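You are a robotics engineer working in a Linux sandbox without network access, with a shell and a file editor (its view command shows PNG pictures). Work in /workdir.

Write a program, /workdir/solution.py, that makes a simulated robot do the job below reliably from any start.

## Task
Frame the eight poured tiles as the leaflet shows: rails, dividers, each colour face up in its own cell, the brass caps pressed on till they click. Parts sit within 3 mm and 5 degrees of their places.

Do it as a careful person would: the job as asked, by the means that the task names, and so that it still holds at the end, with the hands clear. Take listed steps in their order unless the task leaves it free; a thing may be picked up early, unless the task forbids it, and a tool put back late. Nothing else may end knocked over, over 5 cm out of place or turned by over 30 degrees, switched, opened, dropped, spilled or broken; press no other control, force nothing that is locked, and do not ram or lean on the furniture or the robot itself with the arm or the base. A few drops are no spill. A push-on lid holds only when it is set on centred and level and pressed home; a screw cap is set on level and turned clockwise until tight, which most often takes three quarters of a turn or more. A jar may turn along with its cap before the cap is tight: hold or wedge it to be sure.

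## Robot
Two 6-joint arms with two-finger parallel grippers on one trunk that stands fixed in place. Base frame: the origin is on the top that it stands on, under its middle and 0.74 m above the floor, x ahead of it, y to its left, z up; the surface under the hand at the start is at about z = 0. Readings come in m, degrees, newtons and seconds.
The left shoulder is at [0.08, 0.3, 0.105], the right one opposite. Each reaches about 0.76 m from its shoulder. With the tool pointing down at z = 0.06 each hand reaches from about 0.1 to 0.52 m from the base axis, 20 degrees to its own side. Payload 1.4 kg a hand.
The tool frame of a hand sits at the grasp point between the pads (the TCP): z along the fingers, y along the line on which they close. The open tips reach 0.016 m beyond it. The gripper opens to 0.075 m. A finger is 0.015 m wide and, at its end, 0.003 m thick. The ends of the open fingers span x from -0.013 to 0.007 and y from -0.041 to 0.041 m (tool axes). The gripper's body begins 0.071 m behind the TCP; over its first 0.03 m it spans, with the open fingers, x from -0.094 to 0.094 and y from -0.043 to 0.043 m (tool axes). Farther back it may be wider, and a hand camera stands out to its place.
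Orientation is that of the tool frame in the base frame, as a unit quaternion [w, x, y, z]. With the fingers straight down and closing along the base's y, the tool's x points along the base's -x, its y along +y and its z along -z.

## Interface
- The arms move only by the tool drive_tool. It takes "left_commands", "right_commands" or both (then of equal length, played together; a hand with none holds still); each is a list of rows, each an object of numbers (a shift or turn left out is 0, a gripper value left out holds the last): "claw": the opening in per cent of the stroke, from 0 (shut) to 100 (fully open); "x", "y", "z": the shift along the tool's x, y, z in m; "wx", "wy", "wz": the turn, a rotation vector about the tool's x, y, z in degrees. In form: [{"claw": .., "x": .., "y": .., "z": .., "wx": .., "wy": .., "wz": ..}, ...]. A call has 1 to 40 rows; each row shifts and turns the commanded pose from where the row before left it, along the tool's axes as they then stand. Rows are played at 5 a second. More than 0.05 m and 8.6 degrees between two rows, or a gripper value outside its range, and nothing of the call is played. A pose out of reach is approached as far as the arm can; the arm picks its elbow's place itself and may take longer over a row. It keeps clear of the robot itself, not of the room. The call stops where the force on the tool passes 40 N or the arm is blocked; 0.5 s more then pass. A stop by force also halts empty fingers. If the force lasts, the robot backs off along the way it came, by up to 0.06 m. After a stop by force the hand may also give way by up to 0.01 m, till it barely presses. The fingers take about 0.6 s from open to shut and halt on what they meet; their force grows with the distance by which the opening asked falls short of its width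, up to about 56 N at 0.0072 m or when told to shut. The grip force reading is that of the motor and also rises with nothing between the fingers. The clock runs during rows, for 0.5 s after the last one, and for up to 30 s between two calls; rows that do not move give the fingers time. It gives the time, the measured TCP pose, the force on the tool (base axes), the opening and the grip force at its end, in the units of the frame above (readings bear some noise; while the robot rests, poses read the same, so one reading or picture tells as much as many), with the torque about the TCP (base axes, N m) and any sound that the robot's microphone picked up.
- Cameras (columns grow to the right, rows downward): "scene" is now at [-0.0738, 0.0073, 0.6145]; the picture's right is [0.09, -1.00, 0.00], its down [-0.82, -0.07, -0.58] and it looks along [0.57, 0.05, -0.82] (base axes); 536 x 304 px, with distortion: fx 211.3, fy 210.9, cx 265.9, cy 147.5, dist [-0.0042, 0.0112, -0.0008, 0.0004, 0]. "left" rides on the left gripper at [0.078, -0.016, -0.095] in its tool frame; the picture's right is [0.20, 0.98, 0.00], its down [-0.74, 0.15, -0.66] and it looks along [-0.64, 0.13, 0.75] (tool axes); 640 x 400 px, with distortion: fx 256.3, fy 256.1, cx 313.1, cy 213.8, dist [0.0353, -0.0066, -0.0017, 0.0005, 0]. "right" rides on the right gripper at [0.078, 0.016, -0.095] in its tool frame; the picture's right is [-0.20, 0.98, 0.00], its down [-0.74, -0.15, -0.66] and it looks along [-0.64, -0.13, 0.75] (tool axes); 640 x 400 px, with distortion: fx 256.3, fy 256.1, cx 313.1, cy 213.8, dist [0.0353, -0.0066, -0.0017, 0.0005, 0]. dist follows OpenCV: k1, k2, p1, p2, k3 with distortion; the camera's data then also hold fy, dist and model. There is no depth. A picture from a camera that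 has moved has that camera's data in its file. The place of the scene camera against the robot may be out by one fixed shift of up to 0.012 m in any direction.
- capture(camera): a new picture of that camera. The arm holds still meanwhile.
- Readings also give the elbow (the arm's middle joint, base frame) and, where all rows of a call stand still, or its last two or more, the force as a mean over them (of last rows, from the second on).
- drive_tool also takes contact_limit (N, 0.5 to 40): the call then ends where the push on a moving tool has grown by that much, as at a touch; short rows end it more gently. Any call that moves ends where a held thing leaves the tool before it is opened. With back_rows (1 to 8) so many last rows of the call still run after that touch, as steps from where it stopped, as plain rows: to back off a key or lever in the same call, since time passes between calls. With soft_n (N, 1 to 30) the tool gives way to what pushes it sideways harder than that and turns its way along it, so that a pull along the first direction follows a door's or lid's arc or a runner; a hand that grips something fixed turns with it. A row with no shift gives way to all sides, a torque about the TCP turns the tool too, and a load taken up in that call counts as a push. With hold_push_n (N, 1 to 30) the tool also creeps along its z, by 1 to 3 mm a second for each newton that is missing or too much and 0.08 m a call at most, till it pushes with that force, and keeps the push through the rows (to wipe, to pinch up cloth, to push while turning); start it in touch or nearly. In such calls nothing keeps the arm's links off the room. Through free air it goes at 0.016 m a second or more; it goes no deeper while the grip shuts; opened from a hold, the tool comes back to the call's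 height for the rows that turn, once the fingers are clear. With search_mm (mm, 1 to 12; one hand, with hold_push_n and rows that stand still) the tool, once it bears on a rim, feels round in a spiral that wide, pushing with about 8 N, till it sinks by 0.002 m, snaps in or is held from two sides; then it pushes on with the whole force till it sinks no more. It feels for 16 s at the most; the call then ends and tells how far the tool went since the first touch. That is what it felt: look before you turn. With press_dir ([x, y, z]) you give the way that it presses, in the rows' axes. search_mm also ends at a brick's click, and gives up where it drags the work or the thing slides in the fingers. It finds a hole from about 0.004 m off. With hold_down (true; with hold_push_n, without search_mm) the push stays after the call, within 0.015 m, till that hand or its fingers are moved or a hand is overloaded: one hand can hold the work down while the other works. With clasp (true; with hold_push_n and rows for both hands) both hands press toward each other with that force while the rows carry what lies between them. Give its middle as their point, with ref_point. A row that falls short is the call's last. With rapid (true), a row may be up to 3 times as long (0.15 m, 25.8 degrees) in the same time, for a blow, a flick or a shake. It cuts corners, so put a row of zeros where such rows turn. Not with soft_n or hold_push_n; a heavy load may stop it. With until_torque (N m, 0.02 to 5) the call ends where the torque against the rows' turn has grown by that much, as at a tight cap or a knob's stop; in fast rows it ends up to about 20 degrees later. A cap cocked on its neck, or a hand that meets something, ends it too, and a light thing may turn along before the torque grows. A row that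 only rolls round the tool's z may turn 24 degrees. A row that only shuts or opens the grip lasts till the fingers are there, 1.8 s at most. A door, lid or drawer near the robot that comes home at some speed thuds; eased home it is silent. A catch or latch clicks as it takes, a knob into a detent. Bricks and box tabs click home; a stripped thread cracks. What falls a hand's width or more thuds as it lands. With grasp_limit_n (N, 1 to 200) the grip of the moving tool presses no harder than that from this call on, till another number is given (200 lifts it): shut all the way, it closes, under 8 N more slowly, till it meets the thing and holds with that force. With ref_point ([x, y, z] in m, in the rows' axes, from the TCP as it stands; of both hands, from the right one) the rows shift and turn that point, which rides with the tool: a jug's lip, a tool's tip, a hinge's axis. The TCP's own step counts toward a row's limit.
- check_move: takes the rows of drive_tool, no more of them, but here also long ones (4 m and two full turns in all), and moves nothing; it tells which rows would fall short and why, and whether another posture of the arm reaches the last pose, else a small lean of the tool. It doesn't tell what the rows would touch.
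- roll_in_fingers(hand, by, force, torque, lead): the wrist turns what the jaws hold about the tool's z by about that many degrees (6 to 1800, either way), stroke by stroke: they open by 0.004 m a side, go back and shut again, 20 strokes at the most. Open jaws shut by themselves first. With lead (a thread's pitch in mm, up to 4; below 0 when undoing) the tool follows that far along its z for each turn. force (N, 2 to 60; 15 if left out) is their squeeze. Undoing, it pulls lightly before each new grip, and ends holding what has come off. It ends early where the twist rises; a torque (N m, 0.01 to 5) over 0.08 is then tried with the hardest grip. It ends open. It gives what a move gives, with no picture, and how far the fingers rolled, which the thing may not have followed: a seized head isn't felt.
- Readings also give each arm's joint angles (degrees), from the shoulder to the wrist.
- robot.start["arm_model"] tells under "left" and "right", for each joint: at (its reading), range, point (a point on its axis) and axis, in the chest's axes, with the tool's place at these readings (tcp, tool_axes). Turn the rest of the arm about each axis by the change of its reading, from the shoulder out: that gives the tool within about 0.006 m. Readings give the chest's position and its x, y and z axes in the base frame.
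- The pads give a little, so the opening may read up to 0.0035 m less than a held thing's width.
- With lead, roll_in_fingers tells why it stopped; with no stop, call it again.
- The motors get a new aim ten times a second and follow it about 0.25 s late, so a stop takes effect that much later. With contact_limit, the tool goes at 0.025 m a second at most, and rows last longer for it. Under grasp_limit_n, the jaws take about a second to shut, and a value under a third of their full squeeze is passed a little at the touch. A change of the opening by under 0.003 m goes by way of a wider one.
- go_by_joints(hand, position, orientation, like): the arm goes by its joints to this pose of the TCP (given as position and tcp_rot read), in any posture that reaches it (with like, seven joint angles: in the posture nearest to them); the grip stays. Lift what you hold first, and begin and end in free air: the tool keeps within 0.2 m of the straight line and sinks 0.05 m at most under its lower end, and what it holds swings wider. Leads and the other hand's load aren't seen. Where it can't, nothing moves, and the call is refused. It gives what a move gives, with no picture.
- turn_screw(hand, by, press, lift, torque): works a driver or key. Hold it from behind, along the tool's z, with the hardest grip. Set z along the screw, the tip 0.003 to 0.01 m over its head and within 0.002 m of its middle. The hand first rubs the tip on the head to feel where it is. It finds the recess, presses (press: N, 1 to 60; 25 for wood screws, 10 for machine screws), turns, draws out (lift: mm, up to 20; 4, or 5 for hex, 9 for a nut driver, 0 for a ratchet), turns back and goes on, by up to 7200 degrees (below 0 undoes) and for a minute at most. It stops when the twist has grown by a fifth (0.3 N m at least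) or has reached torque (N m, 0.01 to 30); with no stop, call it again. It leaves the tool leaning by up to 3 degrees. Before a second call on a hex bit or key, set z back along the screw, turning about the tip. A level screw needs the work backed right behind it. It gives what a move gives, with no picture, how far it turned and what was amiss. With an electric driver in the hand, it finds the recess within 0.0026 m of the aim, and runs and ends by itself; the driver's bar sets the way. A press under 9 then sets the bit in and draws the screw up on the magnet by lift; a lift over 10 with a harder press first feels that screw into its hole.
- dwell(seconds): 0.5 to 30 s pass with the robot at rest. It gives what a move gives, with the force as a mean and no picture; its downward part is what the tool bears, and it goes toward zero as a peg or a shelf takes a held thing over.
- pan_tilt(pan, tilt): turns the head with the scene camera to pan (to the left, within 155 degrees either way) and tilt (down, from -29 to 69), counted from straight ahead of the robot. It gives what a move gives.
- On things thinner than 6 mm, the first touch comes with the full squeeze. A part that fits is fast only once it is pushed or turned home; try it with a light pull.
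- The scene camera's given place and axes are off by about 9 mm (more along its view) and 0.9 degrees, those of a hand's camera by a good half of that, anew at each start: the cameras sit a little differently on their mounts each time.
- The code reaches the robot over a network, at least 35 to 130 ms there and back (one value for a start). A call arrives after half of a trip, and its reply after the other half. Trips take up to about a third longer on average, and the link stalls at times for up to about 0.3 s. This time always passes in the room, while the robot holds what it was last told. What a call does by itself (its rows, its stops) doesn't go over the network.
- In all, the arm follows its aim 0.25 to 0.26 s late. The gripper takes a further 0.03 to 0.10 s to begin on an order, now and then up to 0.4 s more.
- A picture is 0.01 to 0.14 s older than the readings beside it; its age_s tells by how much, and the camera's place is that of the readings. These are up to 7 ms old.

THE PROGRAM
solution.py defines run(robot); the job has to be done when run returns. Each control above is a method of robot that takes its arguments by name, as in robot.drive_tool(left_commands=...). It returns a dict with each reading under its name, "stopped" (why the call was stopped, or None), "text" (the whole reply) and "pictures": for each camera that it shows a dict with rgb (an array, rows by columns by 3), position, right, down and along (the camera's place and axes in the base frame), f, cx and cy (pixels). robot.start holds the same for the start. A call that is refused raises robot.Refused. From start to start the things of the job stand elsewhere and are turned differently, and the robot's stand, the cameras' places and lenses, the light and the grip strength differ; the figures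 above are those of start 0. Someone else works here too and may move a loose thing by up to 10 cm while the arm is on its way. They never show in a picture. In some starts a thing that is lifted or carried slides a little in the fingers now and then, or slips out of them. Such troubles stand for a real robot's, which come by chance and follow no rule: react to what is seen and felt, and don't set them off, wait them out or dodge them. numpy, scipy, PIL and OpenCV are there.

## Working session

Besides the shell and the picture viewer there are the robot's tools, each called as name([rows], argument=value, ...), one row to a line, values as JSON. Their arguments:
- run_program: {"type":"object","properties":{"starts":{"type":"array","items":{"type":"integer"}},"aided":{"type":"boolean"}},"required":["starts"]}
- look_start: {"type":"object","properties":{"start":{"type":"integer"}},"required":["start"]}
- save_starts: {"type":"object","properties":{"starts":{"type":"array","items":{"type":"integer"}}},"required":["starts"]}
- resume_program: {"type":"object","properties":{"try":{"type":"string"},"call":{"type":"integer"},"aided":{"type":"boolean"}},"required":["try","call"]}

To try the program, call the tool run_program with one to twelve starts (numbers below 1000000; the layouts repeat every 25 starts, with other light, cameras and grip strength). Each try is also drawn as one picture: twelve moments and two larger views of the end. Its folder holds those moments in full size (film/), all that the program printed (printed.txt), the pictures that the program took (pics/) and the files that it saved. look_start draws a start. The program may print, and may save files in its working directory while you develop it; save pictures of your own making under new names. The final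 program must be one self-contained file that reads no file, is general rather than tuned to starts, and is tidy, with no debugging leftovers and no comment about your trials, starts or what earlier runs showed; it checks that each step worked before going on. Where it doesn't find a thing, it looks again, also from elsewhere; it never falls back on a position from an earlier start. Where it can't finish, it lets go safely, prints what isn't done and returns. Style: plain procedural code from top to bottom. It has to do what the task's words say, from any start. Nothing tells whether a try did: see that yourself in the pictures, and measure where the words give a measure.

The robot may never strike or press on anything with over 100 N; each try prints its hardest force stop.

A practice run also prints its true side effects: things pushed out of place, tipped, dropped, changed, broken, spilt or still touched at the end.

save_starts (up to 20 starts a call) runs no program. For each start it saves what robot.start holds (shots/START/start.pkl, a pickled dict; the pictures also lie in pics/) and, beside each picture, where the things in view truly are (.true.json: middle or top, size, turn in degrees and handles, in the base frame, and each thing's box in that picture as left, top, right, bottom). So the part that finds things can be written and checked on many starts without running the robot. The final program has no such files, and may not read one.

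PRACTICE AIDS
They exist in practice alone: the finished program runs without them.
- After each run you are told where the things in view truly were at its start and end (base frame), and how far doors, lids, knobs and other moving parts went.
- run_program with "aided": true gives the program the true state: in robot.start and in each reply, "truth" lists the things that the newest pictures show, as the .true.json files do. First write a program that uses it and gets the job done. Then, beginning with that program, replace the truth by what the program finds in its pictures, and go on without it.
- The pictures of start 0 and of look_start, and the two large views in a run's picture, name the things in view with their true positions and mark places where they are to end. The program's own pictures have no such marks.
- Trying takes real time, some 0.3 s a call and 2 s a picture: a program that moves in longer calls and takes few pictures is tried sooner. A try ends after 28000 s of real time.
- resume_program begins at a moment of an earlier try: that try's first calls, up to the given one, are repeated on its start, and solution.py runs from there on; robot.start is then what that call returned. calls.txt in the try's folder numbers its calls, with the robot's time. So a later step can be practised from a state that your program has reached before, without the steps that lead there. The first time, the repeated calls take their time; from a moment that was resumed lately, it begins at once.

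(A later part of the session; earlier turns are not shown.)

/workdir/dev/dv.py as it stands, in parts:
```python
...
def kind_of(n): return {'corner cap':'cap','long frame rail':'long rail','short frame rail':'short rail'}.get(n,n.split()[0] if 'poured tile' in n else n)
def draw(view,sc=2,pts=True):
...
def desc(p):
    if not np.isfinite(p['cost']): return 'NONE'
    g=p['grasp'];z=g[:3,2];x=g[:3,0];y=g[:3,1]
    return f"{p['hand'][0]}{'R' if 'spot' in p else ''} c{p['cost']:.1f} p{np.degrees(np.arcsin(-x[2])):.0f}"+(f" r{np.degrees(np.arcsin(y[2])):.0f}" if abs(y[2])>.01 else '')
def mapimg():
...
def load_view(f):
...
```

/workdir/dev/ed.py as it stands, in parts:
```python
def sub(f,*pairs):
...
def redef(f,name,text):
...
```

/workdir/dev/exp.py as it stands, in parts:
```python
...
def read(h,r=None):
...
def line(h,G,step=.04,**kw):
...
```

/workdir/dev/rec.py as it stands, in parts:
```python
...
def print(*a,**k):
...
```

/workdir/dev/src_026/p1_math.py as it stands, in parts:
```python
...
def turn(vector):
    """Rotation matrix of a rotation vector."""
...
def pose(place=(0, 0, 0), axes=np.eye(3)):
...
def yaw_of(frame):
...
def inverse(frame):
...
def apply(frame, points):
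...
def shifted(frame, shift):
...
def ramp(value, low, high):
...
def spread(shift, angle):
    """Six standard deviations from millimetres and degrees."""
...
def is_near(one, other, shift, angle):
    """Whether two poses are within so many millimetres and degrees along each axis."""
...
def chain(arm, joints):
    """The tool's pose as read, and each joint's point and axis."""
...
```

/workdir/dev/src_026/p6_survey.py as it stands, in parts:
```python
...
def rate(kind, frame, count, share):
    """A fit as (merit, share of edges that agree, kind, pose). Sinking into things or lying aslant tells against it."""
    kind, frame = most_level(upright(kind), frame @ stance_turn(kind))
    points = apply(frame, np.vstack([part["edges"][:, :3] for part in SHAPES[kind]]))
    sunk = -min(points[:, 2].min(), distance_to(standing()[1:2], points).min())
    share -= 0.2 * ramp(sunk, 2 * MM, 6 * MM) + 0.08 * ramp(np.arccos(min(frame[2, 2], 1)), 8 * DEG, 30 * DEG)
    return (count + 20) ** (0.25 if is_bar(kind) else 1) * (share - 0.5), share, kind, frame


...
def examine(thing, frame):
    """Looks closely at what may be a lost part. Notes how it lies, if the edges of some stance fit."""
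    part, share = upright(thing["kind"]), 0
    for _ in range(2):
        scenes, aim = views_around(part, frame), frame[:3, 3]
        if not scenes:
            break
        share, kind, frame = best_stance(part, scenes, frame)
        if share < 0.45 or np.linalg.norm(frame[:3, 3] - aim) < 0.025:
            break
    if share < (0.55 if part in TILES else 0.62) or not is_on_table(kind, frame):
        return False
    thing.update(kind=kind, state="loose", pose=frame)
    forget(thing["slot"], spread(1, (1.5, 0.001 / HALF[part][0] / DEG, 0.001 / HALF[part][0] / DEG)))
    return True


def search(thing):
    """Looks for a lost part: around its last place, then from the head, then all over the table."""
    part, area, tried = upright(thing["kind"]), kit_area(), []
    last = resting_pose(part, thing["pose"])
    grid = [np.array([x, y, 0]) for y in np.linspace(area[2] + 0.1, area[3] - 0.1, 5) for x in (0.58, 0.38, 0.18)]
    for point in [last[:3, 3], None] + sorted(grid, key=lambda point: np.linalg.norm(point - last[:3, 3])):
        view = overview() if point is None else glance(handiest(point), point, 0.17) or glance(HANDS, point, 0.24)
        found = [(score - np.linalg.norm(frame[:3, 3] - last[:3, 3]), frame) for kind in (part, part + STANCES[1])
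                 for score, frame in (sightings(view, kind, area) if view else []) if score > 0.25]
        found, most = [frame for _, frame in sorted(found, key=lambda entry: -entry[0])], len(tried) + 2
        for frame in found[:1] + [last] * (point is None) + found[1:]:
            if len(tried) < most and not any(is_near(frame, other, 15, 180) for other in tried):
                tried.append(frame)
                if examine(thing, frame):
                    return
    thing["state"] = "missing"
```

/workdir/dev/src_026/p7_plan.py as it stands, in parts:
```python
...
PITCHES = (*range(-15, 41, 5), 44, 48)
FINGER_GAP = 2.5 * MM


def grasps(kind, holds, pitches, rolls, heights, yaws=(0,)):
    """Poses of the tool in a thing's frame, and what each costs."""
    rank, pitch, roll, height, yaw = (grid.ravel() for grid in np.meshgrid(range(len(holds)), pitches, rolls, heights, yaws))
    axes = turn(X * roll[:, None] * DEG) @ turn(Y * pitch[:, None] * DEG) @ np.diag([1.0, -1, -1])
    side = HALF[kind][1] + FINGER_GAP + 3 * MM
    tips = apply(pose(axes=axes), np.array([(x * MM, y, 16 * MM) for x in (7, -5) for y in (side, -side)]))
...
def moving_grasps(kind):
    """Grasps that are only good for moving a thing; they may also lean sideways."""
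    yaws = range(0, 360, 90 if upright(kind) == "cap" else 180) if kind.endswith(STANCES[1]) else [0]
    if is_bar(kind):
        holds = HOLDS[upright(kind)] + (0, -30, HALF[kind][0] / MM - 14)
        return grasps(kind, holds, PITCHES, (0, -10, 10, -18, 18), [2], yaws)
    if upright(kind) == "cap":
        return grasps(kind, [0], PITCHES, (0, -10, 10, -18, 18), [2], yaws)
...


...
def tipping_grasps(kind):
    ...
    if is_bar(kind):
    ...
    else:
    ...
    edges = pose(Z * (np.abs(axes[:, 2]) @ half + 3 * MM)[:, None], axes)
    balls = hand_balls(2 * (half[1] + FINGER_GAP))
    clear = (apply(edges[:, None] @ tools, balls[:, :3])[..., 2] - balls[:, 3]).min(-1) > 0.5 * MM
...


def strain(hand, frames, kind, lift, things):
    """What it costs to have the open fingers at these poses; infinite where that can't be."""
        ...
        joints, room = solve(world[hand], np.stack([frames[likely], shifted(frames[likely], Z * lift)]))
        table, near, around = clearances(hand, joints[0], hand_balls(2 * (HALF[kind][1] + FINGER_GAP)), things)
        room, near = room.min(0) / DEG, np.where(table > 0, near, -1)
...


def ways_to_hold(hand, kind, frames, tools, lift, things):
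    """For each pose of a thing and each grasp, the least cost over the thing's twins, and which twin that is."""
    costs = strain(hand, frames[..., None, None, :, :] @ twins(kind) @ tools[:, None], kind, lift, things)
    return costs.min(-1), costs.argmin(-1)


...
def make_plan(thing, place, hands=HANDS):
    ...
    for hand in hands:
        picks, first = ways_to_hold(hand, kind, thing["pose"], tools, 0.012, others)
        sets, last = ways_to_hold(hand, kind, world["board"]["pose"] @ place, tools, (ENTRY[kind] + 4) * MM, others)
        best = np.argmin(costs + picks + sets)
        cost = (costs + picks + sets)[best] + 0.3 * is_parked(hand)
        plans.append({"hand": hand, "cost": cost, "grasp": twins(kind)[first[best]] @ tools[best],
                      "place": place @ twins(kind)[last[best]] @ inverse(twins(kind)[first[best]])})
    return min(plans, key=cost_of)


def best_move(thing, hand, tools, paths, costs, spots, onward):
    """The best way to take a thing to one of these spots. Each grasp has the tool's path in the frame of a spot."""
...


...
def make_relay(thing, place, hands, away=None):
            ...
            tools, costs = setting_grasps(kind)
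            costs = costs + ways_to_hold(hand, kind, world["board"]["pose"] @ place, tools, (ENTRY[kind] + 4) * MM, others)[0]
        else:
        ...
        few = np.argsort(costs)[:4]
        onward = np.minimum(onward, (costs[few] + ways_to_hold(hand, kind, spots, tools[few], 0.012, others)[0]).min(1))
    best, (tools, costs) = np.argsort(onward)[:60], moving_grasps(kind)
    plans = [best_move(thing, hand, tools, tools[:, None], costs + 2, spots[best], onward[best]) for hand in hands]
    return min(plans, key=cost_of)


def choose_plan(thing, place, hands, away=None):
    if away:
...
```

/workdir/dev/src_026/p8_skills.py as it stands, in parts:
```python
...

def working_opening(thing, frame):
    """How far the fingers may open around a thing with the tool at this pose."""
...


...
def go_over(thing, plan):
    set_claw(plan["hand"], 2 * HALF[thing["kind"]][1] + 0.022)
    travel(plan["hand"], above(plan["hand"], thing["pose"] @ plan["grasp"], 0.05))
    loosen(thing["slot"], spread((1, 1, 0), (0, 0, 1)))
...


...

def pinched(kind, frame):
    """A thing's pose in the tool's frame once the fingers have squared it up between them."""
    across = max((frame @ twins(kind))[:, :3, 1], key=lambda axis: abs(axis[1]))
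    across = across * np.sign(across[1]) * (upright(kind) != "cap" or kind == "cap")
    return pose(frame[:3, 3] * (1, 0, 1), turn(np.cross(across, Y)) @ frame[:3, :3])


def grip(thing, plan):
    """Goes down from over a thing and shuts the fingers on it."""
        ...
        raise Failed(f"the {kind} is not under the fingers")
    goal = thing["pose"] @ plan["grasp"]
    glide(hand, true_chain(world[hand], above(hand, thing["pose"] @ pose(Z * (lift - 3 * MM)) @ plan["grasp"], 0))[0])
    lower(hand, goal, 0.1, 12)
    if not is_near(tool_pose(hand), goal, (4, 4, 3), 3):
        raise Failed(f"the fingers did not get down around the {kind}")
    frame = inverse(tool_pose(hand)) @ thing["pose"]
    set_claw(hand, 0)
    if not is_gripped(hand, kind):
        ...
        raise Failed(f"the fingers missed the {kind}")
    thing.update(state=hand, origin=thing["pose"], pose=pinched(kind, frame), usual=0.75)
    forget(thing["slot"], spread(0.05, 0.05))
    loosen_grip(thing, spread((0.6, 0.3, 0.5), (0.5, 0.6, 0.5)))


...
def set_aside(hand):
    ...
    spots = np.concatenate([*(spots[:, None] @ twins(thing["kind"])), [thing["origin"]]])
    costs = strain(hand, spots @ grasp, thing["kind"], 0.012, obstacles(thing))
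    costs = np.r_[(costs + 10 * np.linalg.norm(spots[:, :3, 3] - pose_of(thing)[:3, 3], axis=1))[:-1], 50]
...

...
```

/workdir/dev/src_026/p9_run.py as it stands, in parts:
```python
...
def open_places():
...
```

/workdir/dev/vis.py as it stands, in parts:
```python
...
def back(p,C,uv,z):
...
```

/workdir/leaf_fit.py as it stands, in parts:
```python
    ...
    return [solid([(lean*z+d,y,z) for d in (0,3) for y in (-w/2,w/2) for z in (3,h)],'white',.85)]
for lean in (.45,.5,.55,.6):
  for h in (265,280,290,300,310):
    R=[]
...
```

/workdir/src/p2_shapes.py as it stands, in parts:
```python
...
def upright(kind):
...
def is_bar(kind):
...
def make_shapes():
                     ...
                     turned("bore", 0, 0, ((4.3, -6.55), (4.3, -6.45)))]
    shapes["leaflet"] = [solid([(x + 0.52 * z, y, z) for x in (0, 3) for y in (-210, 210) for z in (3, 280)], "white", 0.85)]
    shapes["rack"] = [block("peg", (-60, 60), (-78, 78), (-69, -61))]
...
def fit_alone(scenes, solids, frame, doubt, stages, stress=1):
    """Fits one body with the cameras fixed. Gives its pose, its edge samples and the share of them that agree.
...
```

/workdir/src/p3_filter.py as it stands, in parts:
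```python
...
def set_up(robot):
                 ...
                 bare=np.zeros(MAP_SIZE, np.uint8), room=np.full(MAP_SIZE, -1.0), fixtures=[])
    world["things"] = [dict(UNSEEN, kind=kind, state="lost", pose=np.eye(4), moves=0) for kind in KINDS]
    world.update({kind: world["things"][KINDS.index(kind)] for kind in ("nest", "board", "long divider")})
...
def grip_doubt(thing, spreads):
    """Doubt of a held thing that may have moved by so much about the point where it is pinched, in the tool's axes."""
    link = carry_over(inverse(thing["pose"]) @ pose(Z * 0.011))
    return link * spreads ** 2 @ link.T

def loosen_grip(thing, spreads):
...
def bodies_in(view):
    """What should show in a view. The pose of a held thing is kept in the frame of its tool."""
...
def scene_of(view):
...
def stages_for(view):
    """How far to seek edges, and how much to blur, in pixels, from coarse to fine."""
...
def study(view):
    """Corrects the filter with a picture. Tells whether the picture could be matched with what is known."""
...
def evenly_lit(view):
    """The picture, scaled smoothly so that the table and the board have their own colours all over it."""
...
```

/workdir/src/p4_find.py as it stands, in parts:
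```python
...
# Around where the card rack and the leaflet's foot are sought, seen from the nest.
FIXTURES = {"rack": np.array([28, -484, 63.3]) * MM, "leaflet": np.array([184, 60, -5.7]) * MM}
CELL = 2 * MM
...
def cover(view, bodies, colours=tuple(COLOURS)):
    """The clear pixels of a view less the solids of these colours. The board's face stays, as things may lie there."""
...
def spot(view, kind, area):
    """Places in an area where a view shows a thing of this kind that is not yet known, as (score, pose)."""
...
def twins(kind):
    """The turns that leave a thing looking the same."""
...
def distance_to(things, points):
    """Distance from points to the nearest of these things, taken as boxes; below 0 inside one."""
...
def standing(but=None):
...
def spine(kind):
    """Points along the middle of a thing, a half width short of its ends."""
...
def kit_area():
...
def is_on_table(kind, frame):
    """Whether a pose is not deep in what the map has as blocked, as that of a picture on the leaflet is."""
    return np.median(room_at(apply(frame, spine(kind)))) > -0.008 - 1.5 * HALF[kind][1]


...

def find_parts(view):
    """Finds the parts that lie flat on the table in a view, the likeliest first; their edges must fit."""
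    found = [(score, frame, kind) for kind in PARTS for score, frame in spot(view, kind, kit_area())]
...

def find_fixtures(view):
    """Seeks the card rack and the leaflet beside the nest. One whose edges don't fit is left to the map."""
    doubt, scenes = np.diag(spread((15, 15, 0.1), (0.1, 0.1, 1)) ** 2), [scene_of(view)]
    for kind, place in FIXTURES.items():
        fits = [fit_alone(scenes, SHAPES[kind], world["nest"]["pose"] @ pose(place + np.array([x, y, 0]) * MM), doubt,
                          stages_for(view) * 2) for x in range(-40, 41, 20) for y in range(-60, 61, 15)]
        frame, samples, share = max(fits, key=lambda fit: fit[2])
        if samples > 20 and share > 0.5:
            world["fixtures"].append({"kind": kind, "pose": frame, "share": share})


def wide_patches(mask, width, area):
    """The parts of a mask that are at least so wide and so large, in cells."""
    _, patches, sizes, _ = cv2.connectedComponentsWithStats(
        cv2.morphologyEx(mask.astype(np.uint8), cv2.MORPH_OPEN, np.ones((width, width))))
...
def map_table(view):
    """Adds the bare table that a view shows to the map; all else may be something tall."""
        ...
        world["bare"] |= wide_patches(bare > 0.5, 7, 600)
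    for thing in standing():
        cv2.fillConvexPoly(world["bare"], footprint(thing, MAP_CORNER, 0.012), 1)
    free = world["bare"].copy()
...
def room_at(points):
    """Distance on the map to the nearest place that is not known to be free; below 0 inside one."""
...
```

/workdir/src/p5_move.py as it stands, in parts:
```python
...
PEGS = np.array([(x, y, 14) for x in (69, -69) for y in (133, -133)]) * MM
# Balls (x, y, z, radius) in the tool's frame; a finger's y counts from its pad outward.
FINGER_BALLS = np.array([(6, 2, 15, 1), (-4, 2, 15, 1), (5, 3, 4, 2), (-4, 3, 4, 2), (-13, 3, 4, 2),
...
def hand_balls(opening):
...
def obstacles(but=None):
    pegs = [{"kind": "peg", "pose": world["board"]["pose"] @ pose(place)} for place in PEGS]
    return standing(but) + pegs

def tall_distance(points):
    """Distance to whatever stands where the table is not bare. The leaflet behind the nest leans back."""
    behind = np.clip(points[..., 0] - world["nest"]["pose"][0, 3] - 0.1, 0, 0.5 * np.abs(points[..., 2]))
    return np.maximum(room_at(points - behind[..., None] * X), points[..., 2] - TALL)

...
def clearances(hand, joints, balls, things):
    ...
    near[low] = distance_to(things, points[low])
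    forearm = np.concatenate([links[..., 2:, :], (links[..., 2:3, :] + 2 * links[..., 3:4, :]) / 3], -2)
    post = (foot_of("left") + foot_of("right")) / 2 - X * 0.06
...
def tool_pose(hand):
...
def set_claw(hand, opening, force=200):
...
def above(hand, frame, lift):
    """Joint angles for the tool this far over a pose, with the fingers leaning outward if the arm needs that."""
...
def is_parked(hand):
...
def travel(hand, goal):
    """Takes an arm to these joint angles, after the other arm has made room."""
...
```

```bash
cd /workdir; export OPENBLAS_NUM_THREADS=1; sed -i 's/for lean in (.45,.5,.55,.6):/for lean in (.577,):/; s/for h in (265,280,290,300,310):/for h in (255,258,261,264,267):/' leaf_fit.py; python3 leaf_fit.py
```

```text
0.577 255 0.46 0.26 [201 189 184 190 186 188 187 199 186 201 184 187] [66 62 83 61 75 27 65 61 44 81 45 58]
0.577 258 0.497 0.39 [192 192 185 198 186 191 188 197 197 196 184 187] [65 61 83 60 75 27 65 61 42 81 45 58]
0.577 261 0.67 0.59 [187 192 184 191 183 188 185 191 185 200 184 187] [66 61 83 61 74 27 65 61 44 81 45 58]
0.577 264 0.68 0.61 [185 190 184 186 182 186 181 186 182 193 184 187] [66 62 83 61 74 27 66 61 45 81 45 58]
0.577 267 0.654 0.48 [178 185 184 183 184 180 181 182 185 200 184 187] [67 63 83 61 74 27 66 61 44 81 45 58]
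```

```bash
cd /workdir; export OPENBLAS_NUM_THREADS=1; python3 - <<'E'
exec(open('/workdir/dev/ed.py').read())
sub('p2','''(x + 0.52 * z, y, z) for x in (0, 3) for y in (-210, 210) for z in (3, 280)]''','''(x + 0.577 * z, y, z) for x in (0, 3) for y in (-210, 210) for z in (3, 263)]''')
sub('p4','np.array([184, 60, -5.7])','np.array([186, 60, -5.7])')
redef('p4','find_fixtures','''def find_fixtures(view):
    """Seeks the card rack and the leaflet beside the nest. One whose edges don't fit is left to the map."""
    doubt, scenes = np.diag(spread((6, 15, 0.1), (0.1, 0.1, 1)) ** 2), [scene_of(view)]
    for kind, place in FIXTURES.items():
        fits = [fit_alone(scenes, SHAPES[kind], world["nest"]["pose"] @ pose(place + Y * shift), doubt, stages_for(view) * 2)
                for shift in np.arange(-72, 73, 12) * MM]
        frame, samples, share = max(fits, key=lambda fit: fit[2])
        if samples > 20 and share > 0.5:
            world["fixtures"].append({"kind": kind, "pose": frame})


def racks():
    return [fixture for fixture in world["fixtures"] if fixture["kind"] == "rack"]
''')
sub('p4','''    for thing in standing():
        cv2.fillConvexPoly''','''    for thing in standing() + racks():
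        cv2.fillConvexPoly''')
sub('p4','''    """Whether a pose is not deep in what the map has as blocked, as that of a picture on the leaflet is."""
    return np.median(room_at(apply(frame, spine(kind)))) > -0.008 - 1.5 * HALF[kind][1]''',
'''    """Whether a pose is not deep in what the map has as blocked, as that of a picture on the leaflet is."""
    points = apply(frame, spine(kind))
    return np.median(np.minimum(room_at(points), distance_to(racks(), points))) > -0.008 - 1.5 * HALF[kind][1]''')
sub('p5','''    return standing(but) + pegs''','''    return standing(but) + pegs + racks()''',
'''    """Distance to whatever stands where the table is not bare. The leaflet behind the nest leans back."""''',
'''    """Distance to the rack and to whatever stands where the table is not bare. The leaflet behind the nest leans back."""''',
'''    return np.maximum(room_at(points - behind[..., None] * X), points[..., 2] - TALL)''',
'''    return np.minimum(np.maximum(room_at(points - behind[..., None] * X), points[..., 2] - TALL), distance_to(racks(), points))''',
'''    forearm = np.concatenate([links[..., 2:, :], (links[..., 2:3, :] + 2 * links[..., 3:4, :]) / 3], -2)''',
'''    between = np.linspace(links[..., 2:4, :], links[..., 3:5, :], 5, axis=-3)[..., 1:-1, :, :]
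    forearm = np.concatenate([links[..., 2:, :], between[..., 0, :], between[..., 1:2, 1, :]], -2)''')
sub('p6','''    find_parts(view)
''','''    find_fixtures(view)
    find_parts(view)
''','''distance_to(standing()[1:2], points).min())''','''distance_to(standing()[:2], points).min())''')
E
python3 - <<'E'
exec(open('/workdir/dev/dv.py').read())
w=pickle.load(open(glob.glob('/workdir/runs/026_start168/state_*end.pkl')[0],'rb'))[1];world.update(w)
t,p,a=chain(world['right'],np.radians([20,60,50,40,90,0]));print(p*1000,t[:3,3]*1000)
E
```

```text
[[  60.1  -299.9    64.1 ]
 [  78.89 -293.04  105.  ]
 [ 293.73 -214.87  237.06]
 [ 529.32 -129.09  209.63]
 [ 596.31 -104.76  165.32]
 [ 580.73 -110.43  115.  ]] [ 606.47 -101.05  -20.45]
```

```bash
cd /workdir; export OPENBLAS_NUM_THREADS=1; python3 - <<'E'
exec(open('/workdir/dev/ed.py').read())
sub('p5','''    between = np.linspace(links[..., 2:4, :], links[..., 3:5, :], 5, axis=-3)[..., 1:-1, :, :]
    forearm = np.concatenate([links[..., 2:, :], between[..., 0, :], between[..., 1:2, 1, :]], -2)''',
'''    forearm = np.concatenate([np.linspace(links[..., 2, :], links[..., 3, :], 6, axis=-2), links[..., 4:, :]], -2)''')
sub('p7','''FINGER_GAP = 2.5 * MM
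''','''FINGER_GAP = 2.5 * MM
# A bar that can't be taken squarely is taken aslant, and swings into line as the fingers shut.
SLANTS = np.array([20, -20, 35, -35, 48, -48]) * DEG


def least_opening(kind, slant=0.0):
    return 2 * (HALF[kind][1] + FINGER_GAP) / np.cos(slant) + 0.03 * np.tan(abs(slant))
''',
'''    balls = hand_balls(2 * (half[1] + FINGER_GAP))''','''    balls = hand_balls(least_opening(kind))''',
'''def strain(hand, frames, kind, lift, things):''','''def strain(hand, frames, opening, lift, things):''',
'''hand_balls(2 * (HALF[kind][1] + FINGER_GAP)), things)''','''hand_balls(opening), things)''',
'''def ways_to_hold(hand, kind, frames, tools, lift, things):''','''def ways_to_hold(hand, kind, frames, tools, lift, things, slant=0.0):''',
'''    costs = strain(hand, frames[..., None, None, :, :] @ twins(kind) @ tools[:, None], kind, lift, things)''',
'''    frames = frames[..., None, None, :, :] @ twins(kind) @ tools[:, None]
    costs = strain(hand, frames, least_opening(kind, slant), lift, things)''')
redef('p7','best_move','''def swings(thing, tools, slant):
    """For each grasp and each twin, the bar's poses as it swings about the fingertips, and what it costs to sweep there."""
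    pivots = pose(apply(tools, TIPS)[:, 0] * X)
    turns = pivots @ pose(axes=turn(Z * slant * np.array([0.5, 1])[:, None, None])) @ inverse(pivots)
    points = apply(thing["pose"] @ twins(thing["kind"])[:, None, None] @ turns, spine(thing["kind"]))
    room = np.minimum(distance_to(obstacles(thing), points), room_at(points) + 0.02) - HALF[thing["kind"]][1]
    return turns[1] @ tools, abs(slant) * 3 + 6 * ramp(room.min((1, 3)), 0, -0.012).T


def best_move(thing, hand, tools, paths, costs, spots, onward, slant=0.0):
    """The best way to take a thing to one of these spots. Each grasp has the tool's path in the frame of a spot."""
    kind, others = thing["kind"], obstacles(thing)
    tools, sweeps = swings(thing, tools, slant) if slant else (tools, 0)
    picks = ways_to_hold(hand, kind, thing["pose"], tools, 0.008, others, slant) + sweeps
    picks, first = picks.min(-1), picks.argmin(-1)
    few = np.argsort(costs + picks)[:6]
    turns = twins(kind if kind in PARTS else "long rail")
    ways = (spots[:, None] @ turns)[:, :, None, None] @ paths[few]
    totals = (costs + picks)[few] + strain(hand, ways[..., ::3, :, :], least_opening(kind), 0.012, others).mean(-1) + (
        onward + 2 * np.linalg.norm(spots[:, :3, 3] - thing["pose"][:3, 3], axis=1))[:, None, None]
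    best = np.unravel_index(totals.argmin(), totals.shape)
    return {"hand": hand, "cost": totals.min(), "grasp": twins(kind)[first[few[best[2]]]] @ tools[few[best[2]]],
            "path": ways[best], "spot": spots[best[0]] @ turns[best[1]]}
''')
redef('p7','ways_to_hold','''def ways_to_hold(hand, kind, frames, tools, lift, things, slant=0.0):
    """The cost for each pose of a thing, each grasp and each of the thing's twins."""
    frames = frames[..., None, None, :, :] @ twins(kind) @ tools[:, None]
    return strain(hand, frames, least_opening(kind, slant), lift, things)
''')
sub('p7','''        picks, first = ways_to_hold(hand, kind, thing["pose"], tools, 0.012, others)
        sets, last = ways_to_hold(hand, kind, world["board"]["pose"] @ place, tools, (ENTRY[kind] + 4) * MM, others)
        best = np.argmin(costs + picks + sets)
        cost = (costs + picks + sets)[best] + 0.3 * is_parked(hand)
        plans.append({"hand": hand, "cost": cost, "grasp": twins(kind)[first[best]] @ tools[best],
                      "place": place @ twins(kind)[last[best]] @ inverse(twins(kind)[first[best]])})''',
'''        picks = ways_to_hold(hand, kind, thing["pose"], tools, 0.012, others)
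        sets = ways_to_hold(hand, kind, world["board"]["pose"] @ place, tools, (ENTRY[kind] + 4) * MM, others)
        totals = costs + picks.min(1) + sets.min(1) + 0.3 * is_parked(hand)
        best = totals.argmin()
        first, last = twins(kind)[picks[best].argmin()], twins(kind)[sets[best].argmin()]
        plans.append({"hand": hand, "cost": totals[best], "grasp": first @ tools[best], "place": place @ last @ inverse(first)})''',
'''            costs = costs + ways_to_hold(hand, kind, world["board"]["pose"] @ place, tools, (ENTRY[kind] + 4) * MM, others)[0]''',
'''            costs += ways_to_hold(hand, kind, world["board"]["pose"] @ place, tools, (ENTRY[kind] + 4) * MM, others).min(1)''',
'''ways_to_hold(hand, kind, spots, tools[few], 0.012, others)[0]).min(1))''','''ways_to_hold(hand, kind, spots, tools[few], 0.012, others).min(2)).min(1))''',
'''    plans = [best_move(thing, hand, tools, tools[:, None], costs + 2, spots[best], onward[best]) for hand in hands]
    return min(plans, key=cost_of)''',
'''    plans = [best_move(thing, hand, tools, tools[:, None], costs + 2, spots[best], onward[best]) for hand in hands]
    if is_bar(kind) and min(map(cost_of, plans)) > 12:
        plans += [best_move(thing, hand, tools, tools[:, None], costs + 3, spots[best], onward[best], slant)
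                  for hand in hands for slant in SLANTS]
    return min(plans, key=cost_of)''',
'''(0, -30, HALF[kind][0] / MM - 14)''','''(0, -30, HALF[kind][0] / MM - 14, 14 - HALF[kind][0] / MM)''')
sub('p5','''# Balls (x, y, z, radius) in the tool's frame''','''# Where the fingers pinch a thing, in the tool's frame.
TIPS = np.array([[0, 0, 0.011]])
# Balls (x, y, z, radius) in the tool's frame''')
sub('p8','''    costs = strain(hand, spots @ grasp, thing["kind"], 0.012, obstacles(thing))''','''    costs = strain(hand, spots @ grasp, least_opening(thing["kind"]), 0.012, obstacles(thing))''')
redef('p8','working_opening','''def slant_of(thing, frame):
    """How far the tool at this pose is turned from lying square on a bar."""
    return np.arcsin(abs(frame[:3, 1] @ thing["pose"][:3, 0])) * is_bar(thing["kind"])


def working_opening(thing, frame):
    """How far the fingers may open around a thing with the tool at this pose."""
    narrow = least_opening(thing["kind"], slant_of(thing, frame))
    balls = hand_balls(narrow)
    near = (distance_to(obstacles(thing)[2:], apply(frame, balls[:, :3])) - balls[:, 3]).min()
    return narrow + 2 * np.clip((near - FINGER_GAP) / 2, 0, 3 * MM)
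''')
redef('p8','pinched','''def pinched(kind, frame):
    """A thing's pose in the tool's frame once the fingers have squared it up between them."""
    across = max((frame @ twins(kind))[:, :3, 1], key=lambda axis: abs(axis[1]))
    axis = np.cross(across * np.sign(across[1]), Y) * (upright(kind) != "cap" or kind == "cap")
    pivot = apply(frame, apply(inverse(frame), TIPS) * X * is_bar(kind))[0]
    spin = turn(axis / np.sinc(np.arcsin(np.linalg.norm(axis)) / np.pi))
    return pose(pivot * (1, 0, 1), spin) @ shifted(frame, -pivot)
''')
sub('p8','''    frame = inverse(tool_pose(hand)) @ thing["pose"]
    set_claw(hand, 0)''','''    frame, slant = inverse(tool_pose(hand)) @ thing["pose"], slant_of(thing, goal)
    set_claw(hand, 0)''','''    loosen_grip(thing, spread((0.6, 0.3, 0.5), (0.5, 0.6, 0.5)))''','''    loosen_grip(thing, spread((0.6 + 4 * slant, 0.3, 0.5), (0.5, 0.6, 0.5)))''',
'''    set_claw(plan["hand"], 2 * HALF[thing["kind"]][1] + 0.022)
    travel(plan["hand"], above(plan["hand"], thing["pose"] @ plan["grasp"], 0.05))''','''    goal = thing["pose"] @ plan["grasp"]
    set_claw(plan["hand"], least_opening(thing["kind"], slant_of(thing, goal)) + 0.017)
    travel(plan["hand"], above(plan["hand"], goal, 0.05))''')
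sub('p3','''pose(Z * 0.011))
    return link''','''pose(TIPS[0]))
    return link''')
sub('p7','pose(Z * 0.011)','pose(TIPS[0])')
sub('/workdir/dev/dv.py','''if abs(y[2])>.01 else '')''','''if abs(y[2])>.01 else '')+(f" s{np.degrees(np.arcsin(y[0])):.0f}" if .05<abs(y[0])<.9 else '')+f" h{apply(g,TIPS)[0,0]*1000:.0f}"''')
E
cat > slant_test.py <<'E'
exec(open('dev/dv.py').read())
for r,k in (('126','short divider'),('138','short divider'),('168','short divider'),('172','short divider'),('137','short rail')):
    r='runs/026_start'+r
    v=load_view(sorted(glob.glob(f'{r}/view_*.pkl'))[1]);study(v);find_fixtures(v);F=world['fixtures']
    S=sorted(glob.glob(r+'/state_*'));world.update(pickle.load(open([s for s in S if 'end' in s][0],'rb'))[1]);world['fixtures']=F
    for h in HANDS: world[h]['awkward']=[]
    for t in world['things']:
        if t['kind']==k and t['state']!='set':
            t['state']='loose';map_table(v)
            place=dict(open_places())[k];t0=time.time();p=choose_plan(t,place,HANDS)
            print(r,k,t['pose'][:2,3]*1000,round(yaw_of(t['pose'])/DEG),desc(p),p['spot'][:2,3]*1000 if 'spot' in p else '',f'{time.time()-t0:.1f}s')
            if np.isfinite(p['cost']): print('   ',pinched(k,inverse(p['grasp']))[:3,3]*1000,(inverse(p['path'][-1])@p['spot'])[:3,3]*1000,least_opening(k,slant_of(t,t['pose']@p['grasp'])))
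E
python3 slant_test.py
```

```text
runs/026_start126 short divider [ 556.13 -502.82] 54 rR c9.5 p40 s48 h32 [ 526.87 -373.46] 15.5s
    [-21.43   0.    35.94] [-21.43   0.    35.94] 0.058724476792574025
runs/026_start138 short divider [ 653.73 -501.58] 73 rR c8.7 p39 r10 s34 h-15 [ 527.66 -442.17] 13.1s
    [16.34 -0.    7.74] [15.79 -0.49  7.18] 0.041137289767638655
runs/026_start168 short divider [ 573.9  -117.22] 46 rR c9.2 p40 s-20 h28 [316.73  59.11] 17.2s
    [24.53 -0.   -2.63] [24.53  0.   -2.63] 0.02901012916007656
runs/026_start172 short divider [ 521.85 -385.56] 83 rR c8.8 p44 s20 h46 [ 483.53 -303.21] 15.1s
    [-29.48  -0.    47.06] [-29.48   0.    47.06] 0.029010129160076573
runs/026_start137 short rail [ 674.18 -241.87] 104 rR c8.5 p40 s48 h17 [ 570.78 -312.66] 11.1s
    [-10.58   0.    25.53] [-10.58   0.    25.53] 0.07366924229122032
```

```bash
cd /workdir; export OPENBLAS_NUM_THREADS=1; python3 - <<'E'
exec(open('/workdir/dev/ed.py').read())
redef('p7','swings','''def slanted(thing, tools, slant):
    """Grasps turned about the fingertips, and for each of a bar's twins what it costs that the bar swings into line."""
    kind, holds = thing["kind"], apply(tools, TIPS)[:, 0] * X
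    turns = pose(holds) @ pose(axes=turn(Z * slant * np.array([0.5, 1])[:, None, None])) @ pose(-holds)
    points = apply(thing["pose"] @ twins(kind)[:, None, None] @ turns, spine(kind))
    room = np.minimum(distance_to(obstacles(thing), points), room_at(points) + 0.02) - HALF[kind][1]
    spare = HALF[kind][0] - np.abs(holds[:, :1]) - least_opening(kind, slant) * np.sin(abs(slant)) / 2
    return turns[1] @ tools, np.where(spare > 8 * MM, 3 * abs(slant) + 6 * ramp(room.min((1, 3)).T, 0, -0.012), np.inf)
''')
sub('p7','swings(thing, tools, slant) if','slanted(thing, tools, slant) if')
sub('p3','''pose=np.eye(4), moves=0)''','''pose=np.eye(4), moves=0, finds=[])''')
sub('p6','''    thing.update(kind=kind, state="loose", pose=frame)
''','''    thing.update(kind=kind, state="loose", pose=frame, finds=thing["finds"] + [frame])
''','''    """Looks for a lost part: around its last place, then from the head, then all over the table."""
    part, area, tried = upright(thing["kind"]), kit_area(), []
''','''    """Looks for a lost part: around its last place, then from the head, then all over the table.

    A place where it was found twice and yet could not be gripped is passed over.
    """
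    part, area, finds = upright(thing["kind"]), kit_area(), thing["finds"]
    tried = [frame for frame in finds if sum(is_near(frame, other, 15, 180) for other in finds) > 1]
''','''    thing["state"] = "missing"''','''    thing.update(state="missing", finds=[])''')
sub('p8','''pose=pinched(kind, frame), usual=0.75)''','''pose=pinched(kind, frame), usual=0.75, finds=[])''')
E
python3 slant_test.py; ls *.py
```

```text
runs/026_start126 short divider [ 556.13 -502.82] 54 rR c9.5 p-5 r-10 s-20 h22 [ 410.53 -371.2 ] 15.0s
    [22.    0.   16.65] [21.96 -0.08 17.35] 0.02878680495306056
runs/026_start138 short divider [ 653.73 -501.58] 73 rR c8.7 p39 r10 s34 h-15 [ 527.66 -442.17] 10.3s
    [16.34 -0.    7.74] [15.79 -0.49  7.18] 0.041137289767638655
runs/026_start168 short divider [ 573.9  -117.22] 46 rR c9.2 p40 s-20 h28 [316.73  59.11] 16.7s
    [24.53 -0.   -2.63] [24.53  0.   -2.63] 0.02901012916007656
runs/026_start172 short divider [ 521.85 -385.56] 83 rR c9.6 p48 s20 h33 [ 483.53 -303.21] 14.5s
    [-17.99   0.    39.27] [-17.99  -0.    39.27] 0.029010129160076573
runs/026_start137 short rail [ 674.18 -241.87] 104 rR c8.5 p40 s48 h17 [ 570.78 -312.66] 10.1s
    [-10.58   0.    25.53] [-10.58   0.    25.53] 0.07366924229122032
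build.py
cal1.py
cal2.py
cal3.py
cal4.py
cal5.py
cal6.py
cal7.py
crop.py
exam_show.py
exam_show2.py
exam_test.py
exam_views.py
fix_test.py
flip_test.py
lay.py
leaf_fit.py
mont.py
plan_test.py
show.py
slant_test.py
solution.py
t.py
t2.py
t3.py
t4.py
t5.py
t6.py
```

```bash
cd /workdir; export OPENBLAS_NUM_THREADS=1; cat > find_test.py <<'E'
exec(open('dev/dv.py').read())
for r in sorted(glob.glob(sys.argv[1])):
    fs=sorted(glob.glob(f'{r}/view_*.pkl'))
    if len(fs)<3: continue
    v=load_view(fs[1]);study(v);world.update(bare=np.zeros(MAP_SIZE,np.uint8),room=np.full(MAP_SIZE,-1.0));v['image']=evenly_lit(v);map_table(v)
    if len(sys.argv)<3: find_fixtures(v)
    find_parts(v)
    T=v['truth'];tn=[t for t in T if 'nest' in t['name'] or 'board' in t['name']]
    L=[t for t in standing()[2:]]
    P={id(t):min([np.array(x['centre'][:2])-t['pose'][:2,3] for x in T if kind_of(x['name'])==t['kind']] or [np.ones(2)],key=np.linalg.norm) for t in L}
    m=np.median(list(P.values()),0)
    print(r[5:],len(world['fixtures']),'lost',[t['kind'] for t in world['things'] if t['state']=='lost'],'false',[(t['kind'],np.round((t['pose'][:2,3]-world['nest']['pose'][:2,3])*1000)) for t in L if np.linalg.norm(P[id(t)]-m)>.025],flush=True)
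E
python3 find_test.py 'runs/02[0-6]_start*' > a.txt & python3 find_test.py 'runs/02[0-6]_start*' 0 > b.txt; wait; paste -d'|' a.txt b.txt | grep -v "lost \[\] false \[\]|.*lost \[\] false \[\]"; wc -l a.txt
```

```text
021_start104 2 lost [] false [('long rail', array([-71.,  -0.])), ('short rail', array([  -1., -134.])), ('cap', array([ -69., -134.])), ('cap', array([ 68., 134.])), ('cap', array([  69., -133.])), ('cap', array([-70., 133.])), ('long divider', array([-1., -1.])), ('short divider', array([-1., -1.])), ('short divider', array([-0., 63.])), ('green', array([ 31., -97.])), ('blue', array([-34.,  96.])), ('purple', array([-33.,  31.])), ('pink', array([-32., -34.]))]|021_start104 0 lost [] false [('long rail', array([-71.,  -0.])), ('short rail', array([  -1., -134.])), ('cap', array([ -69., -134.])), ('cap', array([ 68., 134.])), ('cap', array([  69., -133.])), ('cap', array([-70., 133.])), ('long divider', array([-1., -1.])), ('short divider', array([-1., -1.])), ('short divider', array([-0., 63.])), ('green', array([ 31., -97.])), ('blue', array([-34.,  96.])), ('purple', array([-33.,  31.])), ('pink', array([-32., -34.]))]
022_start103 2 lost [] false [('cap', array([ 200., -254.])), ('cap', array([ 346., -179.])), ('cap', array([  -6., -204.])), ('cap', array([ 175., -306.]))]|022_start103 0 lost [] false [('cap', array([ 200., -254.])), ('cap', array([ 346., -179.])), ('cap', array([  -6., -204.])), ('cap', array([ 175., -306.]))]
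022_start105 2 lost [] false [('cap', array([ 188., -275.])), ('cap', array([ 310., -273.])), ('cap', array([ 145., -285.])), ('cap', array([ 212., -207.]))]|022_start105 0 lost [] false [('cap', array([ 188., -275.])), ('cap', array([ 310., -273.])), ('cap', array([ 145., -285.])), ('cap', array([ 212., -207.]))]
022_start107 2 lost [] false [('cap', array([ 170., -283.])), ('cap', array([ 171., -358.])), ('cap', array([  25., -240.])), ('cap', array([-124., -198.]))]|022_start107 0 lost [] false [('cap', array([ 170., -283.])), ('cap', array([ 171., -358.])), ('cap', array([  25., -240.])), ('cap', array([-124., -198.]))]
022_start108 2 lost ['cap'] false [('cap', array([ 178., -355.])), ('cap', array([ 135., -216.])), ('cap', array([ 203., -191.]))]|022_start108 0 lost ['cap'] false [('cap', array([ 178., -355.])), ('cap', array([ 135., -216.])), ('cap', array([ 203., -191.]))]
022_start109 2 lost ['gold'] false [('cap', array([ 304., -363.])), ('cap', array([ 264., -413.])), ('cap', array([ 135., -238.])), ('cap', array([  81., -207.]))]|022_start109 0 lost ['gold'] false [('cap', array([ 304., -363.])), ('cap', array([ 264., -413.])), ('cap', array([ 135., -238.])), ('cap', array([  81., -207.]))]
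022_start110 2 lost [] false [('cap', array([ 155., -305.])), ('cap', array([ 106., -275.])), ('cap', array([ 218., -263.])), ('cap', array([ 289., -368.]))]|022_start110 0 lost [] false [('cap', array([ 155., -305.])), ('cap', array([ 106., -275.])), ('cap', array([ 218., -263.])), ('cap', array([ 289., -368.]))]
023_start111 2 lost ['cap', 'cap', 'cap'] false [('cap', array([  54., -249.]))]|023_start111 0 lost ['cap', 'cap', 'cap'] false [('cap', array([  54., -249.]))]
023_start112 2 lost [] false [('cap', array([ 196., -260.])), ('cap', array([ 185., -179.])), ('cap', array([ 239., -203.])), ('cap', array([ 235., -294.]))]|023_start112 0 lost [] false [('cap', array([ 196., -260.])), ('cap', array([ 185., -179.])), ('cap', array([ 239., -203.])), ('cap', array([ 235., -294.]))]
023_start113 2 lost ['cap', 'cap', 'cap'] false [('long rail', array([ 384., -386.])), ('cap', array([  -5., -284.])), ('long divider', array([ 304., -170.])), ('short divider', array([-117., -325.]))]|023_start113 0 lost ['cap', 'cap', 'cap', 'long divider'] false [('long rail', array([ 384., -386.])), ('cap', array([  -5., -284.])), ('short divider', array([-117., -325.]))]
023_start114 2 lost [] false [('cap', array([ 268., -164.])), ('cap', array([ 180., -349.])), ('cap', array([ 282., -341.])), ('cap', array([  91., -281.]))]|023_start114 0 lost [] false [('cap', array([ 268., -164.])), ('cap', array([ 180., -349.])), ('cap', array([ 282., -341.])), ('cap', array([  91., -281.]))]
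023_start117 2 lost [] false [('cap', array([ -89., -284.])), ('cap', array([ 158., -353.])), ('cap', array([ 227., -394.])), ('cap', array([ 46., 212.]))]|023_start117 0 lost [] false [('cap', array([ -89., -284.])), ('cap', array([ 158., -353.])), ('cap', array([ 227., -394.])), ('cap', array([ 46., 212.]))]
023_start120 2 lost ['cap'] false [('cap', array([ 310., -197.])), ('cap', array([ 270., -273.])), ('cap', array([ 241., -307.]))]|023_start120 0 lost ['cap'] false [('cap', array([ 310., -197.])), ('cap', array([ 270., -273.])), ('cap', array([ 241., -307.]))]
024_start122 2 lost [] false [('cap', array([ 135., -242.])), ('cap', array([ 323., -232.])), ('cap', array([ 190., -191.])), ('cap', array([ 182., -284.]))]|024_start122 0 lost [] false [('cap', array([ 135., -242.])), ('cap', array([ 323., -232.])), ('cap', array([ 190., -191.])), ('cap', array([ 182., -284.]))]
024_start124 2 lost ['cap'] false [('cap', array([ 182., -288.])), ('cap', array([ -14., -217.])), ('cap', array([ 181., -243.]))]|024_start124 0 lost ['cap'] false [('cap', array([ 182., -288.])), ('cap', array([ -14., -217.])), ('cap', array([ 181., -243.]))]
025_start115 2 lost [] false [('cap', array([ 199., -281.])), ('cap', array([ 289., -284.])), ('cap', array([ 275., -184.])), ('cap', array([ 182., -225.]))]|025_start115 0 lost [] false [('cap', array([ 199., -281.])), ('cap', array([ 289., -284.])), ('cap', array([ 275., -184.])), ('cap', array([ 182., -225.]))]
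025_start116 2 lost ['cap', 'cap'] false [('cap', array([ 194., -213.])), ('cap', array([ 114., -215.]))]|025_start116 0 lost ['cap', 'cap'] false [('cap', array([ 194., -213.])), ('cap', array([ 114., -215.]))]
025_start143 2 lost ['cap', 'red'] false [('cap', array([ 323., -268.])), ('cap', array([-180., -246.])), ('short divider', array([ 234., -463.]))]|025_start143 0 lost ['cap', 'red'] false [('cap', array([ 323., -268.])), ('cap', array([-180., -246.])), ('short divider', array([ 234., -463.]))]
025_start147 2 lost [] false [('cap', array([ 198., -183.])), ('cap', array([ 143., -236.])), ('cap', array([ 193., -276.])), ('cap', array([ 334., -220.])), ('short divider', array([ 175., -376.]))]|025_start147 0 lost [] false [('cap', array([ 198., -183.])), ('cap', array([ 143., -236.])), ('cap', array([ 193., -276.])), ('cap', array([ 334., -220.])), ('short divider', array([ 175., -376.]))]
025_start148 2 lost ['cap'] false [('cap', array([ 174., -273.])), ('cap', array([ 193., -399.])), ('cap', array([   5., -224.]))]|025_start148 0 lost ['cap'] false [('cap', array([ 174., -273.])), ('cap', array([ 193., -399.])), ('cap', array([   5., -224.]))]
025_start149 2 lost ['cap', 'cap'] false [('cap', array([ 182., -288.])), ('cap', array([ 182., -243.]))]|025_start149 0 lost ['cap', 'cap'] false [('cap', array([ 182., -288.])), ('cap', array([ 182., -243.]))]
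026_start126 2 lost [] false [('cap', array([ 323., -219.])), ('cap', array([-142.,  -41.])), ('cap', array([ 132., -237.])), ('cap', array([ 267., -292.]))]|026_start126 0 lost [] false [('cap', array([ 323., -219.])), ('cap', array([-142.,  -41.])), ('cap', array([ 132., -237.])), ('cap', array([ 267., -292.]))]
026_start136 2 lost ['cap'] false [('long rail', array([ 384., -389.])), ('cap', array([  55., -250.])), ('cap', array([ 180., -295.])), ('cap', array([ 135., -241.]))]|026_start136 0 lost ['cap'] false [('long rail', array([ 384., -389.])), ('cap', array([  55., -250.])), ('cap', array([ 180., -295.])), ('cap', array([ 135., -241.]))]
026_start137 2 lost [] false [('cap', array([ 239., -204.])), ('cap', array([ 194., -260.])), ('cap', array([ 235., -295.])), ('cap', array([ 184., -179.]))]|026_start137 0 lost [] false [('cap', array([ 239., -204.])), ('cap', array([ 194., -260.])), ('cap', array([ 235., -295.])), ('cap', array([ 184., -179.]))]
026_start138 2 lost ['cap'] false [('cap', array([   2., -287.])), ('cap', array([ 182., -198.])), ('cap', array([ 178., -387.]))]|026_start138 0 lost ['cap'] false [('cap', array([   2., -287.])), ('cap', array([ 182., -198.])), ('cap', array([ 178., -387.]))]
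026_start139 2 lost ['cap'] false [('cap', array([ 188., -353.])), ('cap', array([ 291., -344.])), ('cap', array([  96., -281.]))]|026_start139 0 lost ['cap'] false [('cap', array([ 188., -353.])), ('cap', array([ 291., -344.])), ('cap', array([  96., -281.]))]
026_start141 2 lost [] false [('cap', array([-147.,  -50.])), ('cap', array([ 194., -214.])), ('cap', array([ 154., -229.])), ('cap', array([ 113., -217.]))]|026_start141 0 lost [] false [('cap', array([-147.,  -50.])), ('cap', array([ 194., -214.])), ('cap', array([ 154., -229.])), ('cap', array([ 113., -217.]))]
026_start142 2 lost [] false [('cap', array([ 165., -353.])), ('cap', array([ 237., -395.])), ('cap', array([ 42., 213.])), ('cap', array([-421., -280.]))]|026_start142 0 lost [] false [('cap', array([ 165., -353.])), ('cap', array([ 237., -395.])), ('cap', array([ 42., 213.])), ('cap', array([-421., -280.]))]
026_start144 2 lost [] false [('cap', array([ 300., -221.])), ('cap', array([ 121., -379.])), ('cap', array([ 165., -355.])), ('cap', array([ 226., -243.]))]|026_start144 0 lost [] false [('cap', array([ 300., -221.])), ('cap', array([ 121., -379.])), ('cap', array([ 165., -355.])), ('cap', array([ 226., -243.]))]
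026_start145 2 lost [] false [('cap', array([ 306., -191.])), ('cap', array([ -52., -227.])), ('cap', array([ 268., -267.])), ('cap', array([  57., -428.]))]|026_start145 0 lost [] false [('cap', array([ 306., -191.])), ('cap', array([ -52., -227.])), ('cap', array([ 268., -267.])), ('cap', array([  57., -428.]))]
026_start146 2 lost [] false [('cap', array([ 328., -308.])), ('cap', array([ 105., -247.])), ('cap', array([ -51., -207.])), ('cap', array([ 211., -236.]))]|026_start146 0 lost [] false [('cap', array([ 328., -308.])), ('cap', array([ 105., -247.])), ('cap', array([ -51., -207.])), ('cap', array([ 211., -236.]))]
026_start168 2 lost ['cap', 'short divider', 'red'] false [('cap', array([ 322., -269.])), ('cap', array([  77., -370.]))]|026_start168 0 lost ['cap', 'short divider', 'red'] false [('cap', array([ 322., -269.])), ('cap', array([  77., -370.]))]
026_start172 2 lost ['cap'] false [('cap', array([ 137., -241.])), ('cap', array([ 184., -283.])), ('cap', array([ 189., -189.]))]|026_start172 0 lost ['cap'] false [('cap', array([ 137., -241.])), ('cap', array([ 184., -283.])), ('cap', array([ 189., -189.]))]
33 a.txt
```

```bash
cd /workdir; export OPENBLAS_NUM_THREADS=1; python3 - <<'E'
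exec(open('dev/dv.py').read())
ims=[]
for r in ('026_start145','023_start113','026_start136','026_start142'):
    r='runs/'+r
    fs=sorted(glob.glob(f'{r}/view_*.pkl'))
    v=load_view(fs[1]);study(v);world.update(bare=np.zeros(MAP_SIZE,np.uint8),room=np.full(MAP_SIZE,-1.0));v['image']=evenly_lit(v);map_table(v);find_fixtures(v)
    S=spot(v,'cap',kit_area());print([(round(float(s),2),np.round((f[:2,3]-world['nest']['pose'][:2,3])*1000)) for s,f in S])
    m=cover(v,bodies_in(v),{'brass','gold','peg','black'})
    find_parts(v);im=draw(v,3);im[cv2.resize(m,None,fx=3,fy=3,interpolation=0)==0]//=2
    ims.append(im[:,700:1600][:700] if '142' not in r else im[200:900,500:1400])
cv2.imwrite('pics/m.png',np.vstack([np.hstack(ims[:2]),np.hstack(ims[2:])]))
E
```

```text
[(0.23, array([-420., -244.])), (0.27, array([-420., -216.])), (0.27, array([-420., -170.])), (0.21, array([-420., -144.])), (0.43, array([-418., -372.])), (0.4, array([-418., -344.])), (0.41, array([-418., -300.])), (0.28, array([-418., -274.])), (0.7, array([-416., -522.])), (0.44, array([-416., -488.])), (0.41, array([-416., -448.])), (0.37, array([-416., -402.])), (0.25, array([136., -48.])), (0.71, array([ 242., -304.])), (0.61, array([262., -26.])), (0.63, array([278., 184.]))]
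[(0.18, array([-146., -460.])), (0.18, array([ 130., -118.])), (0.16, array([130., -48.])), (0.59, array([ 160., -378.])), (0.52, array([ 178., -198.])), (0.63, array([264., -44.])), (0.63, array([284., 162.]))]
[(0.16, array([-416.,  414.])), (0.34, array([ 132., -120.])), (0.17, array([136., -26.])), (0.22, array([136.,  -4.])), (0.2, array([140.,  84.])), (0.61, array([256., -42.])), (0.58, array([280., 164.])), (0.71, array([ 332., -286.]))]
[(0.32, array([-420., -294.])), (0.33, array([-420., -280.])), (0.27, array([-420., -238.])), (0.27, array([-420., -202.])), (0.29, array([-420., -184.])), (0.17, array([-420., -144.])), (0.21, array([-420., -114.])), (0.2, array([-420.,  -86.])), (0.33, array([-418., -318.])), (0.71, array([ -84., -286.])), (0.54, array([  30., -194.])), (0.19, array([140., -48.])), (0.18, array([140.,   2.])), (0.17, array([ 142., -108.])), (0.61, array([260., -28.])), (0.59, array([280., 182.]))]
```

```bash
cd /workdir; export OPENBLAS_NUM_THREADS=1; cat > find_test.py <<'E'
exec(open('dev/dv.py').read())
for r in sorted(glob.glob(sys.argv[1])):
    fs=sorted(glob.glob(f'{r}/view_*.pkl'))
    if len(fs)<3 or '021' in r: continue
    v=load_view(fs[1])
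    for t in world['things'][2:]: t['state']='lost'
    world.update(bare=np.zeros(MAP_SIZE,np.uint8),room=np.full(MAP_SIZE,-1.0));v['image']=evenly_lit(v);study(v);map_table(v)
    if len(sys.argv)<3: find_fixtures(v)
    find_parts(v)
    T=v['truth'];j=json.load(open(f'shots/{int(r.split("start")[1])%25}/pics/000_scene.true.json'));T=j if isinstance(j,list) else j['things']
    L=[t for t in standing()[2:]]
    P={id(t):min([np.array(x['centre'][:2])-t['pose'][:2,3] for x in T if kind_of(x['name'])==t['kind']] or [np.ones(2)],key=np.linalg.norm) for t in L}
    m=np.median(list(P.values()),0)
    print(r[5:],len(world['fixtures']),'lost',*[t['kind'] for t in world['things'] if t['state']=='lost'],'; false',*[(t['kind'],*np.round((t['pose'][:2,3]-world['nest']['pose'][:2,3])*1000).astype(int).tolist()) for t in L if np.linalg.norm(P[id(t)]-m)>.025],flush=True)
E
python3 find_test.py 'runs/02[0-6]_start*' > a.txt & python3 find_test.py 'runs/02[0-6]_start*' 0 > b.txt; wait; paste -d'|' a.txt b.txt | cut -c1-330; wc -l a.txt
```

```text
Still running in the background as job /tmp/bash_jobs.1000/4b670dd21b48 (pid 10116).
```

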